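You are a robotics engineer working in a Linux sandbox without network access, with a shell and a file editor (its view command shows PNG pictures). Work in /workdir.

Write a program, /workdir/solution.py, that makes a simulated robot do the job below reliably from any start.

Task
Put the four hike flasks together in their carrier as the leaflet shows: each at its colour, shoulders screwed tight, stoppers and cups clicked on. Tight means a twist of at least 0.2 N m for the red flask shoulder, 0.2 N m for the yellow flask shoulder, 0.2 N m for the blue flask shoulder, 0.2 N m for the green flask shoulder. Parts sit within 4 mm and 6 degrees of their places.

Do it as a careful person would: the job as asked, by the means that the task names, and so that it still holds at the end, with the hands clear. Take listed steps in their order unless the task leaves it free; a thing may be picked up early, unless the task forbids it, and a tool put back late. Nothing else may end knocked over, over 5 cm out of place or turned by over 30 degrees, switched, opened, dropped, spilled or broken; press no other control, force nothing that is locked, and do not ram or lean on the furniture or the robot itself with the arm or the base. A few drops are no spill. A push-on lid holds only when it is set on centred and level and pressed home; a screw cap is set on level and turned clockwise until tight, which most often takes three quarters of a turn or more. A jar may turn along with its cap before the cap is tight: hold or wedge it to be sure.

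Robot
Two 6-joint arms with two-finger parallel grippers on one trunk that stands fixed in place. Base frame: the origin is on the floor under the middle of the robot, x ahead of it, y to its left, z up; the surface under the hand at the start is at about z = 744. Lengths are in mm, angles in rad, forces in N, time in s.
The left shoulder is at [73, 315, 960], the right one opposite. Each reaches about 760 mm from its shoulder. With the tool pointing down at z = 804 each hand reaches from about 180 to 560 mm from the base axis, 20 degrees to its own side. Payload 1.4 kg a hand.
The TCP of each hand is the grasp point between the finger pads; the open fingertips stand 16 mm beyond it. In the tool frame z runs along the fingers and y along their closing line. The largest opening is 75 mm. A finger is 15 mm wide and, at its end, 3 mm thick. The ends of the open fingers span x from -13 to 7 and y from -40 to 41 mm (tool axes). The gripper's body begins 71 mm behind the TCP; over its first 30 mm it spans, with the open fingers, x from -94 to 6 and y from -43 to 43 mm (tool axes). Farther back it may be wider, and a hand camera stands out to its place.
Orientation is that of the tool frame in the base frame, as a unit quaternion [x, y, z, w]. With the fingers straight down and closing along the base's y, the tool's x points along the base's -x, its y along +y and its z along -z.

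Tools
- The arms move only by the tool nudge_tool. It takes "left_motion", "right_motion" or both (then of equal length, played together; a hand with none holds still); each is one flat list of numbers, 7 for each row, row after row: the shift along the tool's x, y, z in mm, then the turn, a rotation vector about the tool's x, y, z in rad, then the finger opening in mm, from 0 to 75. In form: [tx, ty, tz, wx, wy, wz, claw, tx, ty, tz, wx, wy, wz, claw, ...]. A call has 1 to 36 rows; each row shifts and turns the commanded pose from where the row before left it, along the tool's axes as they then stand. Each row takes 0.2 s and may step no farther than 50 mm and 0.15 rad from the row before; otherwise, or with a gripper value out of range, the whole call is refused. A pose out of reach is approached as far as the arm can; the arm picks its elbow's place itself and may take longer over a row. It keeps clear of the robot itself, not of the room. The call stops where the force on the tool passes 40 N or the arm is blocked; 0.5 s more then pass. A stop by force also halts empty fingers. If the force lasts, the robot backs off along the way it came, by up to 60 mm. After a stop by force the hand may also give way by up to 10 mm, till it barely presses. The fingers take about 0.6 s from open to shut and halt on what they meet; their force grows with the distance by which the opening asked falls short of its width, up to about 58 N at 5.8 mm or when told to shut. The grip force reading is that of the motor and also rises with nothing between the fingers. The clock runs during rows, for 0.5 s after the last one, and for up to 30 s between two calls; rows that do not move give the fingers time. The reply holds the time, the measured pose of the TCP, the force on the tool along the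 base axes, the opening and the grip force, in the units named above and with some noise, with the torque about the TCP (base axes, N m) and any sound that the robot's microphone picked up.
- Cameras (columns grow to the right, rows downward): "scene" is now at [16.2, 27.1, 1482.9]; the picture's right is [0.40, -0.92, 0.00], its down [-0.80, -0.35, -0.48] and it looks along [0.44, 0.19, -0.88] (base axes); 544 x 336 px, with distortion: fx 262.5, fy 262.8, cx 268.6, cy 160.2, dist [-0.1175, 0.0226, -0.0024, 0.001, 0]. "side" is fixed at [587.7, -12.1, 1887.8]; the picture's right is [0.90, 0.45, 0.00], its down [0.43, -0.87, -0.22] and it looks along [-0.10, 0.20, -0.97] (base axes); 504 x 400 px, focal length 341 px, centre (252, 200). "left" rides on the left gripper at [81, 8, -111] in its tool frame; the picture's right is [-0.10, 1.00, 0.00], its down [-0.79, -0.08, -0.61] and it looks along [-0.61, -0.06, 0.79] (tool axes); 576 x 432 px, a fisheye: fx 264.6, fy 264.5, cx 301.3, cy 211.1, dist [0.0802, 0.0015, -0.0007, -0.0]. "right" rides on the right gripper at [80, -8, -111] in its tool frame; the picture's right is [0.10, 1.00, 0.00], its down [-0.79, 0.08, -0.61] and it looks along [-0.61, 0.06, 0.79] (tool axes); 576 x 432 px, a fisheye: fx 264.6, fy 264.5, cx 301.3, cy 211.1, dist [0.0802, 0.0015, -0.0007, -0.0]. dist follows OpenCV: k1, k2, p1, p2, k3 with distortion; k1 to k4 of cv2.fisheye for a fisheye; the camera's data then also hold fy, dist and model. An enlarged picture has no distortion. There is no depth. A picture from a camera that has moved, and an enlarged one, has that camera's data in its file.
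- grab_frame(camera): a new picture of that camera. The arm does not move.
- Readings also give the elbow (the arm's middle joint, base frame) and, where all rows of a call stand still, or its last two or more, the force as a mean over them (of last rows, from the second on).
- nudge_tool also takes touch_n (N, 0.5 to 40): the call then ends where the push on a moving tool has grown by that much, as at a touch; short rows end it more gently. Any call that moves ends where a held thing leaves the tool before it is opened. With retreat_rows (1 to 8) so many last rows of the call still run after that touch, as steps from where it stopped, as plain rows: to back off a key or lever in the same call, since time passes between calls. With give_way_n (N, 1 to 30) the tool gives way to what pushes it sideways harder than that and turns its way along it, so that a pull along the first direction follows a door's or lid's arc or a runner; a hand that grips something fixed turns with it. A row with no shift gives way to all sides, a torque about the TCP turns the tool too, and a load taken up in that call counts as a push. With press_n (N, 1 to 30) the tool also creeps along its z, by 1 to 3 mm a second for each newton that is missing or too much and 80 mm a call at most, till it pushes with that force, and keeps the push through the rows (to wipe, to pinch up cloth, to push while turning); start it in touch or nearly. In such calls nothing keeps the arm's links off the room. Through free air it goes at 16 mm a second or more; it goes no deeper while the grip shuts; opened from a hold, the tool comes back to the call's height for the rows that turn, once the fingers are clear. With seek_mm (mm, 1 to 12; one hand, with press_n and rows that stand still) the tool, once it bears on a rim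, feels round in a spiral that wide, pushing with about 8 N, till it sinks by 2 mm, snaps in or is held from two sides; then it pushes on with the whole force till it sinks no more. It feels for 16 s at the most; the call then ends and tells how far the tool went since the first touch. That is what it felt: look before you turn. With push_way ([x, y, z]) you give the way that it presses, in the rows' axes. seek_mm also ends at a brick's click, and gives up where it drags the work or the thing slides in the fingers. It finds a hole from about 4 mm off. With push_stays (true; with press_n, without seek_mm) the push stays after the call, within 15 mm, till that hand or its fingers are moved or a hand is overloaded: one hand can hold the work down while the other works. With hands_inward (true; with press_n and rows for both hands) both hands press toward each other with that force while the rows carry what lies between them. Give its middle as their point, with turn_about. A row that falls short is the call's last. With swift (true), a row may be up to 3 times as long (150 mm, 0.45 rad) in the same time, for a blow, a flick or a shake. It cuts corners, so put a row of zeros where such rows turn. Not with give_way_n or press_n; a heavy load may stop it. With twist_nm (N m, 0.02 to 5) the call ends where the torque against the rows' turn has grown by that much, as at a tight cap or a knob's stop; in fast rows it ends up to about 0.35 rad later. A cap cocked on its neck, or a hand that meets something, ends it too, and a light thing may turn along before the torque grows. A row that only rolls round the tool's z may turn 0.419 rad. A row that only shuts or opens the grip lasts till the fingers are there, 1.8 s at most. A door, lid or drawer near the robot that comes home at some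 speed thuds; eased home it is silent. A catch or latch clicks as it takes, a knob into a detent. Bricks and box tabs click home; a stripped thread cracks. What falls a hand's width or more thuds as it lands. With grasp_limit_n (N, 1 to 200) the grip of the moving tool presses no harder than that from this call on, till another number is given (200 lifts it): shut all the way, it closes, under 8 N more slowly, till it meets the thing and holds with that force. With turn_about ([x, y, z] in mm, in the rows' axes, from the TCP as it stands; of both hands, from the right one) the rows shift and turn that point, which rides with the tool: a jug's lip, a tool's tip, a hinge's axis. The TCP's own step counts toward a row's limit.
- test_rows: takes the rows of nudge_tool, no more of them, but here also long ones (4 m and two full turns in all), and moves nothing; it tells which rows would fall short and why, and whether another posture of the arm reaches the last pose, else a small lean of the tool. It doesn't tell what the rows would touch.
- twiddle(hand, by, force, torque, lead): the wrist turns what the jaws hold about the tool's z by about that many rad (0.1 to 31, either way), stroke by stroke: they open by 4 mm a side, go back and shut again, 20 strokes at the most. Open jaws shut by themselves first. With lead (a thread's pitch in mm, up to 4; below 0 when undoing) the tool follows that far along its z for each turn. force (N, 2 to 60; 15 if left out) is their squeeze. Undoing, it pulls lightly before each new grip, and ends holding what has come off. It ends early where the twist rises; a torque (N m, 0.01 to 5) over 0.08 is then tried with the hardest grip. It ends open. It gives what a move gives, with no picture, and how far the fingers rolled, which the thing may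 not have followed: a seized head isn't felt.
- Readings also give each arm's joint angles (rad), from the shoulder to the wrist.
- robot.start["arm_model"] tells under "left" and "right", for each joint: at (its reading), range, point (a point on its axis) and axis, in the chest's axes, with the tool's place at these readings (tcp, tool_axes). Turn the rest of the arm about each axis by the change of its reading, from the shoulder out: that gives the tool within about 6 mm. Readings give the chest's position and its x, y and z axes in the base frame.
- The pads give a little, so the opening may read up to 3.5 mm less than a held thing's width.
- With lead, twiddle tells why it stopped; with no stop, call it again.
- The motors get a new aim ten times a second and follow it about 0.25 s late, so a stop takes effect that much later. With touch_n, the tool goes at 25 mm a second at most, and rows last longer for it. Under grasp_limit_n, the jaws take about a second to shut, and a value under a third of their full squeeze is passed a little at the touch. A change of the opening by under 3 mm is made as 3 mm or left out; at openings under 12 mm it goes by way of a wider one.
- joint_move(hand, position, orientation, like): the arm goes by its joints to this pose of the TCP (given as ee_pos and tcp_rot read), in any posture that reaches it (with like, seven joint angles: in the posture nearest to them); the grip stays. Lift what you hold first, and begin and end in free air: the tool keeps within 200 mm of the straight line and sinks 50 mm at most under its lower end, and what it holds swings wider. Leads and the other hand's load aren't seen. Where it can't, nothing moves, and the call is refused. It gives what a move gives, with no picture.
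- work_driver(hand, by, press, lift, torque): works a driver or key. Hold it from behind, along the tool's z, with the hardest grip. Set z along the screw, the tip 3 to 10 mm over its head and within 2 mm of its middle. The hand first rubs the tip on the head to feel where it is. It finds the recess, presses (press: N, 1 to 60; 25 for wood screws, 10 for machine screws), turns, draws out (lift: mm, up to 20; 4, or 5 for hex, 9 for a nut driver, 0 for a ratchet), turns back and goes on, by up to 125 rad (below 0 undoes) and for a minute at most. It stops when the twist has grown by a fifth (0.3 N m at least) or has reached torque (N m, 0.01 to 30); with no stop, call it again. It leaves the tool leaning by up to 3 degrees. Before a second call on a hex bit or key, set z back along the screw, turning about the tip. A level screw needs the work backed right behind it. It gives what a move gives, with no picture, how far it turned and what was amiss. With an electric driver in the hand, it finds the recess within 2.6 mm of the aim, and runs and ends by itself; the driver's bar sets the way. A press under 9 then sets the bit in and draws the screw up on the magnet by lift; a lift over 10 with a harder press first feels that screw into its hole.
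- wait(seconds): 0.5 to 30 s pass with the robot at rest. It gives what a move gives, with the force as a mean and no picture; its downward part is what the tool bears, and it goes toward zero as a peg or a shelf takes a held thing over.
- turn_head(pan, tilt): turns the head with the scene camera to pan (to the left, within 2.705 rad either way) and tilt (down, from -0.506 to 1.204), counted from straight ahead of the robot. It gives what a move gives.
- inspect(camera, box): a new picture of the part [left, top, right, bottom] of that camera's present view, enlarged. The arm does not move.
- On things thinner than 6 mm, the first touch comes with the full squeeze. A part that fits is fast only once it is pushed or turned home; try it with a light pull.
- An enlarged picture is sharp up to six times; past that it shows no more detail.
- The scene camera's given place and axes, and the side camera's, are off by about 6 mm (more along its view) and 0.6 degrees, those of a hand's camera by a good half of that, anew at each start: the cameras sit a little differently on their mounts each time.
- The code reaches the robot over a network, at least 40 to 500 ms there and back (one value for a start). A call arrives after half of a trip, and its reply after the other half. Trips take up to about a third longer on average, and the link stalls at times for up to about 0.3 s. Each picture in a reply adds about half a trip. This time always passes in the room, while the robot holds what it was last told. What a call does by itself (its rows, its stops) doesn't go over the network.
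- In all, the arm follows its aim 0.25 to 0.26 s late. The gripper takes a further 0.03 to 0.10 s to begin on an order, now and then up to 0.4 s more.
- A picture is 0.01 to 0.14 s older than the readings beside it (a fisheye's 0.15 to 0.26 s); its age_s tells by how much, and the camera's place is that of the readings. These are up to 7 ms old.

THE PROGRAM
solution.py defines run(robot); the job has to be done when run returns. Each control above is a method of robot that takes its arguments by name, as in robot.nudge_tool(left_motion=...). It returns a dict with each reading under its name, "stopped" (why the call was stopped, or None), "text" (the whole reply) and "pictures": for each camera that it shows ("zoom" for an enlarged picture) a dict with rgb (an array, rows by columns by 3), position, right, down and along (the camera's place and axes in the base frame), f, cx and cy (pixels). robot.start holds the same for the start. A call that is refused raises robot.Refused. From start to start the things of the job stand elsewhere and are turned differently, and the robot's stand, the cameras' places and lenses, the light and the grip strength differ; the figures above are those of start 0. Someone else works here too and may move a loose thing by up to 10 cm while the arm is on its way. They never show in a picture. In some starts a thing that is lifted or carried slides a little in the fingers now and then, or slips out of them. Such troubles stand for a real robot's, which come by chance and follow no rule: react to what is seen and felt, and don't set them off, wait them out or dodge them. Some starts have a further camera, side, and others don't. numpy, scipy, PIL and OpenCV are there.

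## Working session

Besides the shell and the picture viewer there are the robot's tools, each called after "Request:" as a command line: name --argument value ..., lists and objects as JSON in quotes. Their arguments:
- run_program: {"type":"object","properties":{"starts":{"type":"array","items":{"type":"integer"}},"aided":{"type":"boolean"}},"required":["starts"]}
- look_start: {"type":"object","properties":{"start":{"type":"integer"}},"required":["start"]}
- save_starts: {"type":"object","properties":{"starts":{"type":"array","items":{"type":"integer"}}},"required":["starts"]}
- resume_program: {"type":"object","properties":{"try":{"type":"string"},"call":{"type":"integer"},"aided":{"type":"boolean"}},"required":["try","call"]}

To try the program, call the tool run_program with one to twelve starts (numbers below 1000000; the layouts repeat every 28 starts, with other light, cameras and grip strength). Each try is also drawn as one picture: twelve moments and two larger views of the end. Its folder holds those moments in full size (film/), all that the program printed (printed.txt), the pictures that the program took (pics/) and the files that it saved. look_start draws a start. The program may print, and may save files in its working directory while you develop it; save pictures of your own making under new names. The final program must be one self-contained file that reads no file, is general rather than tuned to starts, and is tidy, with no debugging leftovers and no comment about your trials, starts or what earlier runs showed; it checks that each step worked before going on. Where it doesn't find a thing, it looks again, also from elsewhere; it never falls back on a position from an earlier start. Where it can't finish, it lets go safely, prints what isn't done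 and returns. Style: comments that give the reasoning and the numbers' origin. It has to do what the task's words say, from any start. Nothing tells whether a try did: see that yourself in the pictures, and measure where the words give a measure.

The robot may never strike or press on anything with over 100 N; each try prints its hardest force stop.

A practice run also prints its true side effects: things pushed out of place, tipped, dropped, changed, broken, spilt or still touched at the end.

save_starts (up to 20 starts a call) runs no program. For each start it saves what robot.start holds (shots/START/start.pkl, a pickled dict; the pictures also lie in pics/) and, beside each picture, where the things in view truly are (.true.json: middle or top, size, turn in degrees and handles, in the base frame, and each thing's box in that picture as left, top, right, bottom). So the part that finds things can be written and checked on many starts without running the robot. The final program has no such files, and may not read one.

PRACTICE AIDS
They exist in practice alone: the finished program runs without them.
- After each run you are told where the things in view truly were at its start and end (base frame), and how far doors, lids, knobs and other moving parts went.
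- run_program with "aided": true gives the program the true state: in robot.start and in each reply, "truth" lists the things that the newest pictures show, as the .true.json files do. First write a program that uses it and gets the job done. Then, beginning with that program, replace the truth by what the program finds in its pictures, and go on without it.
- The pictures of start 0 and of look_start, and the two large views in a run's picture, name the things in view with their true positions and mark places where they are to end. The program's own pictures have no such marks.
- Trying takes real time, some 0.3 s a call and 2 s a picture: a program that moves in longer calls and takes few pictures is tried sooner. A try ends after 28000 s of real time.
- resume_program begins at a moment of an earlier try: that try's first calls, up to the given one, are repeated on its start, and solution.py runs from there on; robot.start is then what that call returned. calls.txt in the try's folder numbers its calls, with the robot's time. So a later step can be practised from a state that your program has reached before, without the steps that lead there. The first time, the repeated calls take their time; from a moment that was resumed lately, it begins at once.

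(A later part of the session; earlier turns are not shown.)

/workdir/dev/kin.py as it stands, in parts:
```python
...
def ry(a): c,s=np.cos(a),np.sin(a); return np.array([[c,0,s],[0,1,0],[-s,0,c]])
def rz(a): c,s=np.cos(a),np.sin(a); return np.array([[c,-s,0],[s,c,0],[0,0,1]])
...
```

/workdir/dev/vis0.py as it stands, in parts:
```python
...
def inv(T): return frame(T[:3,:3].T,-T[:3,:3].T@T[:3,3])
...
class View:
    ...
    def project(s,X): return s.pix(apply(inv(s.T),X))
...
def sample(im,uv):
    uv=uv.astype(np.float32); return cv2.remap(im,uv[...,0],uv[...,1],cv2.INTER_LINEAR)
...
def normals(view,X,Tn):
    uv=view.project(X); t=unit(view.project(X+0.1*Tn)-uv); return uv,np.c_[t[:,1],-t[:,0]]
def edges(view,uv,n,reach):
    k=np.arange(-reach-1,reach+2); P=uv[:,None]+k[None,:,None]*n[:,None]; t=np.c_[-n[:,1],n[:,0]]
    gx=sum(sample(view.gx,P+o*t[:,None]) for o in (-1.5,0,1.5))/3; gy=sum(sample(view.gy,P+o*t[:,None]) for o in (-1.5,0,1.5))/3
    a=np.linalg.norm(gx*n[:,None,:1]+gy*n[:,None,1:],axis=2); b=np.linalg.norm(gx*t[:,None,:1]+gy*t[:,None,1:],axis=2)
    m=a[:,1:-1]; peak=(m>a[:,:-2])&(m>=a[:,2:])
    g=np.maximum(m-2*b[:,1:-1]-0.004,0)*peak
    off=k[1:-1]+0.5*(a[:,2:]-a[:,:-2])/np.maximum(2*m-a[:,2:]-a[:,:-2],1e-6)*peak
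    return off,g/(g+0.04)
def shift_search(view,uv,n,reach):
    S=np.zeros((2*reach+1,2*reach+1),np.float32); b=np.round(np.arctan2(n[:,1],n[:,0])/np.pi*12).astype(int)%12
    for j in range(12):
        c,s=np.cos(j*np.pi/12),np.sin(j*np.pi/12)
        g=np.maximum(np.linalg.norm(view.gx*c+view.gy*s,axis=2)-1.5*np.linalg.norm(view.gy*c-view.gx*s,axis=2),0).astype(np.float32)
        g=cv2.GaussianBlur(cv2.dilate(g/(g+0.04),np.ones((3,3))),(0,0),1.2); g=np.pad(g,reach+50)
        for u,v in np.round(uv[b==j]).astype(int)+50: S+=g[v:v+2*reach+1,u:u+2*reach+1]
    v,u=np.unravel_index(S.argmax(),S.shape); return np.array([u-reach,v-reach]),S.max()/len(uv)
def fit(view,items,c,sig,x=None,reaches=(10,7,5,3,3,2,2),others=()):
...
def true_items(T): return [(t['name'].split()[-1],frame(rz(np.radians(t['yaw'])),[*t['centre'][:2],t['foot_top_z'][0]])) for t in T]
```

View /workdir/pics/m.png

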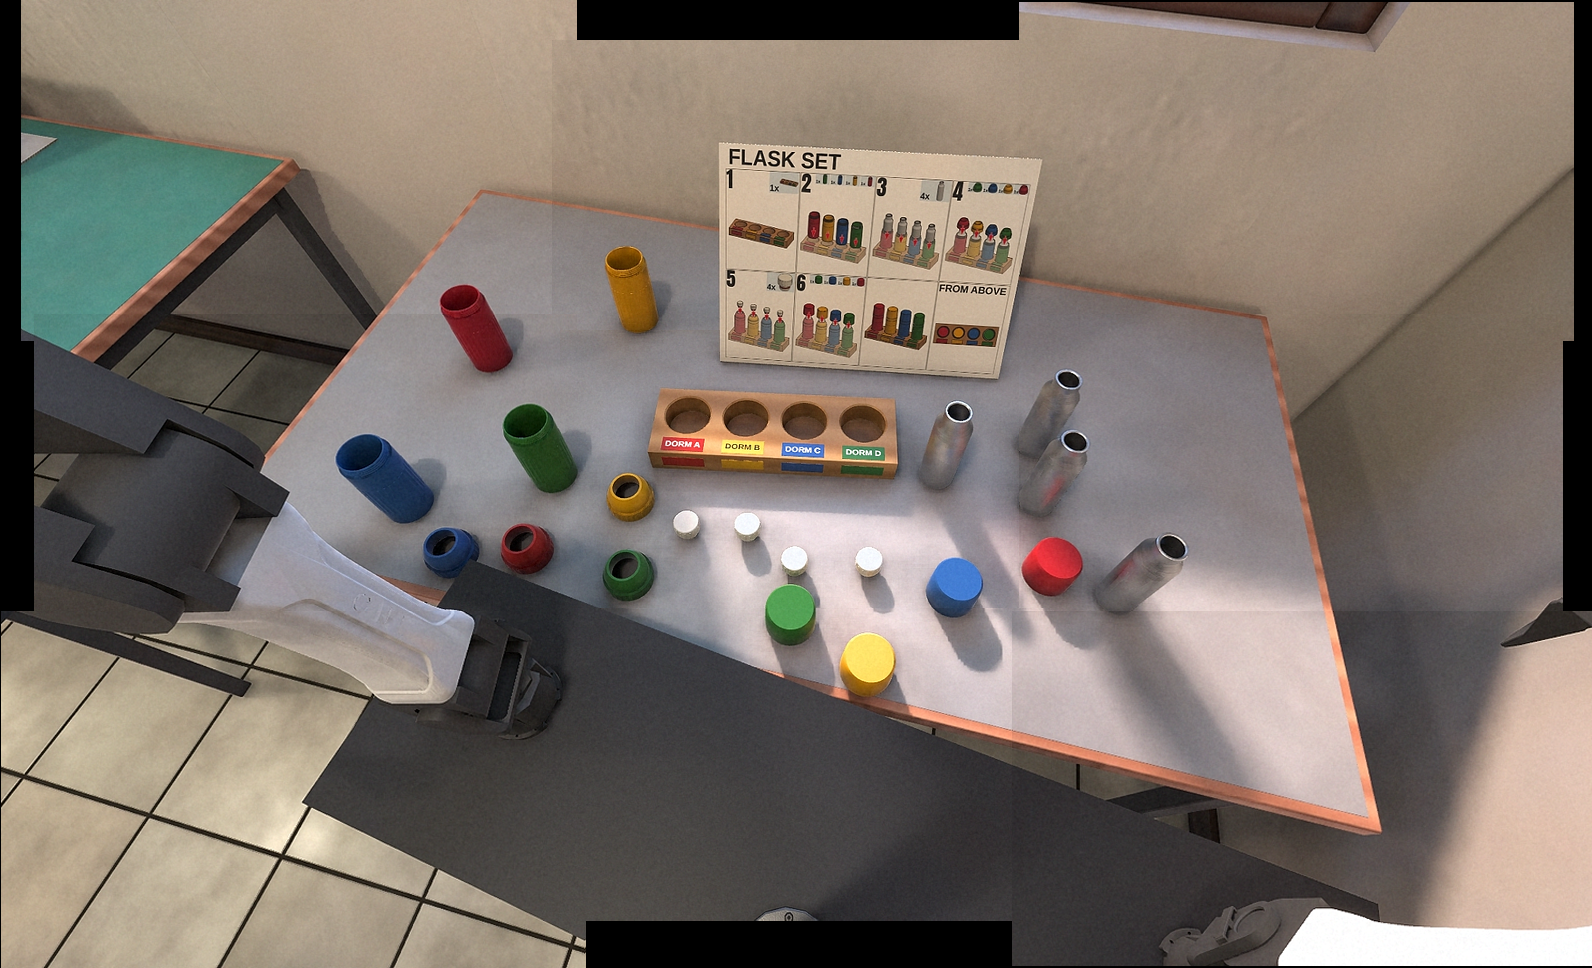

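```bash
mkdir -p /workdir/src && cd /workdir && cat > src/a_geometry.py <<'EOF'
"""Put four flasks together in their carrier: cases, liners, shoulders, stoppers, cups.

The head camera finds all parts by their outlines. The hand cameras then measure each part
and its seat from close by; one Kalman filter joins all these pictures and so also learns
how far the arms truly are from their readings. Lengths are in mm, angles in rad.
"""
import itertools

import cv2
import numpy as np
from scipy.spatial import ConvexHull
from scipy.spatial.transform import Rotation

# ---------------------------------------------------------------------------- geometry

UP = np.array([0.0, 0.0, 1.0])


def unit(v):
    v = np.asarray(v, float)
    return v / (np.linalg.norm(v, axis=-1, keepdims=True) + 1e-12)


def rotation(vector):
    return Rotation.from_rotvec(vector).as_matrix()


def rotation_vector(matrix):
    return Rotation.from_matrix(matrix).as_rotvec()


def about(axis, angle):
    """Rotation about the x (0), y (1) or z (2) axis."""
    i, j = (axis + 1) % 3, (axis + 2) % 3
    matrix = np.eye(3)
    matrix[i, i] = matrix[j, j] = np.cos(angle)
    matrix[j, i] = np.sin(angle)
    matrix[i, j] = -matrix[j, i]
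    return matrix


def frame(turn=np.eye(3), place=(0, 0, 0)):
    pose = np.eye(4)
    pose[:3, :3], pose[:3, 3] = turn, place
    return pose


def inverse(pose):
    return frame(pose[:3, :3].T, -pose[:3, :3].T @ pose[:3, 3])


def carry(pose, points):
    return np.asarray(points) @ pose[:3, :3].T + pose[:3, 3]


def shifted(pose, by):
    return frame(pose[:3, :3], pose[:3, 3] + by)


def twist(motion, pivot):
    """The transform that turns by motion[3:] about the pivot and shifts by motion[:3]."""
    turn = rotation(motion[3:])
    return frame(turn, pivot + motion[:3] - turn @ pivot)


def spun(pose, angle, pivot):
    """The pose, turned about the vertical through the pivot."""
    turn = about(2, angle)
    return frame(turn, pivot - turn @ pivot) @ pose


def twist_columns(axes, origins, pivot):
    """How turns about these axes shift and turn a body, taken at the pivot: 6 x n."""
    return np.vstack([np.cross(axes, pivot - origins).T, axes.T])


def bearing(vector):
    return np.arctan2(vector[1], vector[0])


# ---------------------------------------------------------------------------- kinematics

# Link lengths and joint ranges, from the robot's arm model. Joint 1 turns the arm's plane,
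# joints 2 to 4 bend in that plane, and joints 5 and 6 cross at the wrist.
ARM_BASE = {"left": np.array([60.0, 300.0, 960.0]), "right": np.array([60.0, -300.0, 960.0])}
SHOULDER_OUT, UPPER_ARM, WRIST_LINK = 20.0, 264.0, 74.0
FOREARM = np.array([-60.0, 0.0, 245.0])
WRIST_TO_TCP = np.array([44.0, 0.0, 166.3])
JOINT_MIN = np.array([-2.58, -1.535, 0.035, -1.535, -1.535, -2.059])
JOINT_MAX = np.array([2.58, 2.059, 3.054, 1.535, 1.535, 2.059])
STRAIGHT_ELBOW = np.arctan2(-FOREARM[0], FOREARM[2])


def tool_pose(place, heading, tilt):
    """Fingers closing level, and pointing down but for a tilt out toward the heading."""
    return frame(about(2, heading) @ about(1, np.pi - tilt), place)


def forward(side, q):
    """The tool's pose, and each joint's axis with a point on it."""
    plane = about(2, q[0])
    upper = plane @ about(1, q[1])
    fore = upper @ about(1, q[2])
    link = fore @ about(1, q[3])
    tool = link @ about(0, q[4]) @ about(2, q[5])
    shoulder = ARM_BASE[side] + SHOULDER_OUT * plane[:, 0]
    elbow = shoulder + UPPER_ARM * upper[:, 2]
    fourth = elbow + fore @ FOREARM
    wrist = fourth + WRIST_LINK * link[:, 2]
    axes = np.array([UP, plane[:, 1], plane[:, 1], plane[:, 1], link[:, 0], tool[:, 2]])
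    origins = np.array([ARM_BASE[side], shoulder, elbow, fourth, wrist, wrist])
    return frame(tool, wrist + tool @ WRIST_TO_TCP), axes, origins


def jacobian(side, q, pivot):
    _, axes, origins = forward(side, q)
    return twist_columns(axes, origins, pivot)


def backward(side, pose):
    """The joint angles for a tool pose, and the least room that they leave to a limit.

    The room is below zero for a pose out of reach. A nearly straight elbow counts as a
    limit, as the tool can hardly be steered along the arm there.
    """
    wrist = carry(pose, -WRIST_TO_TCP) - ARM_BASE[side]
    first = bearing(wrist)
    m = about(2, -first) @ pose[:3, :3]
    pitch = (np.arctan2(m[0, 2], m[2, 2]) + np.pi / 2) % (2 * np.pi) - np.pi / 2
    out = np.hypot(wrist[0], wrist[1]) - SHOULDER_OUT - WRIST_LINK * np.sin(pitch)
    high = wrist[2] - WRIST_LINK * np.cos(pitch)
    fore = np.linalg.norm(FOREARM)
    cosine = (out ** 2 + high ** 2 - UPPER_ARM ** 2 - fore ** 2) / (2 * UPPER_ARM * fore)
    bend = np.arccos(np.clip(cosine, -1, 1))
    second = np.arctan2(out, high) - np.arctan2(fore * np.sin(bend),
                                                UPPER_ARM + fore * np.cos(bend))
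    third = bend + STRAIGHT_ELBOW
    q = np.array([first, second, third, pitch - second - third,
                  -np.arcsin(np.clip(m[1, 2], -1, 1)), np.arctan2(m[1, 0], m[1, 1])])
    return q, min((q - JOINT_MIN).min(), (JOINT_MAX - q).min(), (bend - 0.15) / 3)


EOF
cat > src/b_shapes.py <<'EOF'
# ---------------------------------------------------------------------------- shapes

COLOURS = ("red", "yellow", "blue", "green")


def circle(radius, height, angles):
    """Points on a level circle about the z axis, and their tangents."""
    c, s = np.cos(angles), np.sin(angles)
    return np.c_[radius * c, radius * s, 0 * c + height], np.c_[-s, c, 0 * c]


class Turned:
    """A solid of revolution. Its profile of (radius, height) runs up the outside and back
    down the inside; marks are the profile's corners that show as edges from the front too."""

    def __init__(self, profile, marks):
        self.profile, self.marks = np.array(profile, float), marks
        self.radius, self.height = self.profile.max(axis=0)
        self.middle = UP * self.height / 2
        self.reach = np.hypot(self.radius, self.height / 2)
        self.along = unit(np.diff(self.profile, axis=0))
        self.normal = np.c_[self.along[:, 1], -self.along[:, 0]]

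    def hides(self, points, eye):
        """Whether the sight line from each point to the eye crosses a cone of the profile."""
        length = np.linalg.norm(eye - points, axis=1)
        way = (eye - points) / length[:, None]
        start, step = self.profile[:-1], np.diff(self.profile, axis=0)
        rise = np.where(abs(step[:, 1:]) < 0.02, 0.02, step[:, 1:])
        slope = step[:, :1] / rise
        r0, r1 = start[:, :1] + slope * (points[:, 2] - start[:, 1:]), slope * way[:, 2]
        a = (way[:, :2] ** 2).sum(1) - r1 ** 2 + 1e-12
        b = (points[:, :2] * way[:, :2]).sum(1) - r0 * r1
        square = b * b - a * ((points[:, :2] ** 2).sum(1) - r0 ** 2)
        hidden = np.zeros(len(points), bool)
        for sign in (-1, 1):
            t = (sign * np.sqrt(np.maximum(square, 0)) - b) / a
            share = (points[:, 2] + t * way[:, 2] - start[:, 1:]) / rise
            hidden |= ((square > 0) & (t > 0.7) & (t < length) & (abs(share - 0.5) <= 0.5)).any(0)
        return hidden

    def contour(self, eye, step):
        """Points and tangents of the silhouette and the marks, about a step apart."""
        away, toward = np.hypot(eye[0], eye[1]) + 1e-6, bearing(eye)
        pieces = []
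        for i, (corner, along, normal) in enumerate(zip(self.profile, self.along, self.normal)):
            side = self.profile[i + 1] - corner
            count = int(round(np.linalg.norm(side) / step))
            if normal[0] > 0.05 and count:
                cosine = (corner[0] - normal[1] * (eye[2] - corner[1]) / normal[0]) / away
                line = corner + np.outer((np.arange(count) + 0.5) / count, side)
                for sign in (-1, 1) if abs(cosine) < 1 else ():
                    plane = np.array([about(2, toward + sign * np.arccos(cosine))[:, 0], UP])
                    pieces.append((line @ plane, np.tile(along @ plane, (count, 1))))
            if i and corner[0] > 0:
                angles = np.arange(0, 2 * np.pi, step / corner[0])
                before, after = [n[0] * (away * np.cos(angles) - corner[0])
                                 + n[1] * (eye[2] - corner[1]) > 0
                                 for n in self.normal[i - 1:i + 1]]
                convex = self.normal[i - 1] @ along < 0
                shows = ((before != after) & convex) | (before & after & (i in self.marks))
                pieces.append(circle(*corner, angles[shows] + toward))
        return [np.vstack(part) for part in zip(*pieces)]

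    def patches(self, eye, colour):
        """Points of the outside that face the eye, under the colour that they should show."""
        heights = np.linspace(0.1, 0.95, 6) * self.height
        top = self.profile[:, 1].argmax()
        radii = np.interp(heights, self.profile[2:top + 1, 1], self.profile[2:top + 1, 0])
        angles = bearing(eye) + np.linspace(-1.0, 1.0, 5)
        return {colour: np.vstack([circle(r - 2, z, angles)[0] for r, z in zip(radii, heights)])}


class Faceted:
    """A convex solid with lines on it that show as edges, and coloured patches."""

    def __init__(self, corners, lines=(), patches=None):
        self.corners = np.array(corners, float)
        self.planes = np.unique(ConvexHull(self.corners).equations.round(6), axis=0)
        self.middle = self.corners.mean(axis=0)
        self.reach = np.linalg.norm(self.corners - self.middle, axis=1).max()
        self.lines, self.coloured = [np.array(line, float) for line in lines], patches or {}

    def distance(self, points):
        """How far points are outside the farthest face: their distance, or a bit less."""
        return (points @ self.planes[:, :3].T + self.planes[:, 3]).max(axis=-1)

    def hides(self, points, eye):
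        out = points @ self.planes[:, :3].T + self.planes[:, 3] + 0.3
        rate = (eye - points) @ self.planes[:, :3].T + 1e-9
        enters = np.where(rate < 0, -out / rate, 0).max(axis=1)
        return enters < np.where(rate > 0, -out / rate, 1).min(axis=1)

    def contour(self, eye, step):
        points, tangents = [], []
        for line in self.lines:
            sides = np.diff(line, axis=0)
            run = np.r_[0, np.cumsum(np.linalg.norm(sides, axis=1))]
            at = np.arange(min(step, run[-1]) / 2, run[-1], step)
            which = np.searchsorted(run, at) - 1
            tangents.append(unit(sides[which]))
            points.append(line[which] + (at - run[which])[:, None] * tangents[-1])
        return np.vstack(points), np.vstack(tangents)

    def patches(self, eye, colour):
        return self.coloured


def box(*spans):
    return list(itertools.product(*spans))


# All sizes below were measured on enlarged pictures of the parts and of the gripper.
WELLS = {colour: np.array([-120.0 + 80 * i, 10.0, 7.0]) for i, colour in enumerate(COLOURS)}


class Carrier(Faceted):
    """The wooden block: four wells of radius 30.5 with a 2 mm chamfer, a label before each."""

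    def __init__(self):
        def loop(xs, first, second):
            return [(xs[i], *(first, second)[j])
                    for i, j in ((0, 0), (1, 0), (1, 1), (0, 1), (0, 0))]
        lines, labels = [loop((-165, 165), (-54, 40), (54, 40))], {}
        for colour, (x, _, _) in WELLS.items():
            lines.append(loop((x - 28, x + 28), (-49.5, 40.3), (-28.5, 40.3)))
            lines.append(loop((x - 28, x + 28), (-54.3, 10), (-54.3, 30)))
            labels[colour] = np.array(box(x + np.linspace(-24, 24, 5), (-46.5, -31.5), [40.3]))
        # The solid ends below the chamfers, so that it does not hide their lower edges.
        super().__init__(box((-165, 165), (-54, 54), (0, 38)), lines, labels)

    def contour(self, eye, step):
        pieces = [super().contour(eye, 1.5 * step)]
        out, tangents = circle(1.0, 0.0, np.arange(0, 2 * np.pi, step / 32.5))
        for x, y, _ in WELLS.values():
            rim = np.array([x, y, 40]) + 32.5 * out
            faces_eye = ((eye - rim) * (UP - out)).sum(axis=1) > 0
            pieces.append((rim - 2 * faces_eye[:, None] * (out + UP), tangents))
        return [np.vstack(part) for part in zip(*pieces)]


def leaflet_board():
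    """The leaning board, with its foot along y: its edges and the rules of its 4 x 2 panels."""
    lean = about(1, 0.35)
    width, length = 400.0, 291.0
    lines = [[(0, -width / 2, z), (0, width / 2, z)] for z in (0, 133, 259, length)]
    lines += [[(0, y, 0), (0, y, 259)] for y in (-200, -96, 0, 96, 200)]
    corners = box((0, 4), (-width / 2, width / 2), (0, length))
    return Faceted(np.array(corners) @ lean.T, np.array(lines, float) @ lean.T)


def finger(sign):
    """A finger in tool axes, with its pad in the plane y = 0; its lines are the tip's outline."""
    corners = [(x, sign * y, z) for x, z, thick in
               ((8.5, 17.5, 4.5), (-8, 17.5, 4.5), (-66, -42, 22), (10, -62, 30))
               for y in (-1, thick)]
    outline = [(-6, 0, 16), (7, 0, 16), (7, sign * 3, 16), (7, sign * 10, -10)]
    return Faceted(corners, [outline])


SHAPES = {
    "case": Turned([(0, 0), (27.5, 0), (29.75, 2.5), (29.75, 112), (26.6, 112), (26.6, 125),
                    (24.2, 125.4), (24.2, 3), (0, 3)], marks=[6]),
    "liner": Turned([(0, 0), (20, 0), (22.2, 1.5), (23, 4), (23, 116), (15.5, 128),
                     (15.5, 145.6), (12.5, 145.6), (12.5, 3), (0, 3)], marks=[7]),
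    "shoulder": Turned([(27, 14), (27, 0), (29.85, 0), (29.85, 16.5), (26.25, 16.5),
                        (26.25, 26.5), (19.7, 40), (16.5, 40), (16.5, 32), (27, 14)],
                       marks=[1, 7]),
    "stopper": Turned([(0, 0), (9.5, 0), (11.7, 4), (11.8, 7), (11.8, 11), (11.7, 15),
                       (15.5, 15), (15.7, 29), (14.3, 30.4), (0, 30.4)], marks=[3, 4]),
    "cup": Turned([(25.5, 44), (27, 0), (29.75, 0), (29.7, 9), (28.3, 43.8), (25.8, 47),
                   (0, 47)], marks=[1]),
    "carrier": Carrier(),
    "leaflet": leaflet_board(),
}
FINGERS = {sign: finger(sign) for sign in (-1, 1)}
PLATE = Faceted(box((-150, 147), (-425, 425), (700, 866)))  # the arms are mounted on it


EOF
python - <<'EOF'
exec(open('/workdir/dev/kin.py').read()); exec(open('/workdir/dev/vis0.py').read())
from scipy.optimize import least_squares
L=[l for l in pickle.load(open('runs/018_start7/log.pkl','rb')) if l['kind']=='pic']
tiles=[l['pic'] for l in L if l['tag']=='tile']
f=np.median([t['f'] for t in tiles]); lo=np.min([[-t['cx']/t['f'],-t['cy']/t['f']] for t in tiles],0)*f
v=View(dict(tiles[0],rgb=cv2.imread('pics/m.png')[...,::-1].copy(),f=f,cx=-lo[0],cy=-lo[1]))
items=true_items(L[0]['truth']); X,Tn,K,I=outline(v,items); uv,n=normals(v,X,Tn); d,sc=shift_search(v,uv,n,25); c=v.T[:3,3]
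F=fit(v,items,c,[15,15,15,.1,.1,.1],np.r_[0,0,0,v.T[:3,:3]@[-d[1]/f,d[0]/f,0]]); print(F['score'],F['x']); v.T=inv(F['M'])@v.T
U=np.array([(720,361),(999,379),(719,143),(1042,160)])
def pts(p,yz): return np.array([[p[0],p[1],735]+rz(p[2])@ry(p[3])@[0,y,z] for y,z in yz])
r=least_squares(lambda p:(v.project(pts(p,[(p[4]/2,0),(-p[4]/2,0),(p[4]/2,p[5]),(-p[4]/2,p[5])]))-U).ravel(),[650,200,0,.3,400,300]); print(r.x,r.fun); p=r.x
ys=np.arange(230,-230,-.5); zs=np.arange(330,-20,-.5); G=np.stack(np.broadcast_arrays(0,ys[None],zs[:,None]),-1)@(rz(p[2])@ry(p[3])).T+[p[0],p[1],735]
im=sample(v.rgb,v.project(G)).mean(2)
from scipy.signal import find_peaks
print(ys[find_peaks(-np.percentile(im[150:620],80,axis=0),prominence=15)[0]],zs[find_peaks(-np.percentile(im[:,80:-80],80,axis=1),prominence=15)[0]])
for u in [(481,191),(1268,317),(1381,830),(305,802),(472,560),(1378,906)]:
    d=v.T[:3,:3]@[(u[0]+.5+lo[0])/f,(u[1]+.5+lo[1])/f,1]; c=v.T[:3,3]; print(c+d*(735-c[2])/d[2],c+d*(863-c[2])/d[2])
EOF
```

```text
0.8273471959672338 [ 8.28  1.23 -7.63  0.01  0.01  0.  ]
[659.06 144.34   0.28   0.54 424.24 301.75] [-0.32  0.08 -0.16 -0.12  0.26  0.16  0.15 -0.13]
[ 203.   102.5    1.  -101.  -202.  -212.5] [271.5 184.  139.   54.5   7.5  -0.5]
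[829.44 935.06 735.  ] [692.2  781.72 863.  ]
[1000.01 -447.1   735.  ] [ 834.07 -367.8   863.  ]
[ 261.35 -532.48  735.  ] [ 219.73 -438.82  863.  ]
[-95.27 509.26 735.  ] [-76.87 427.59 863.  ]
[191.52 508.03 735.  ] [161.66 426.57 863.  ]
[ 189.72 -522.02  735.  ] [ 160.16 -430.11  863.  ]
```

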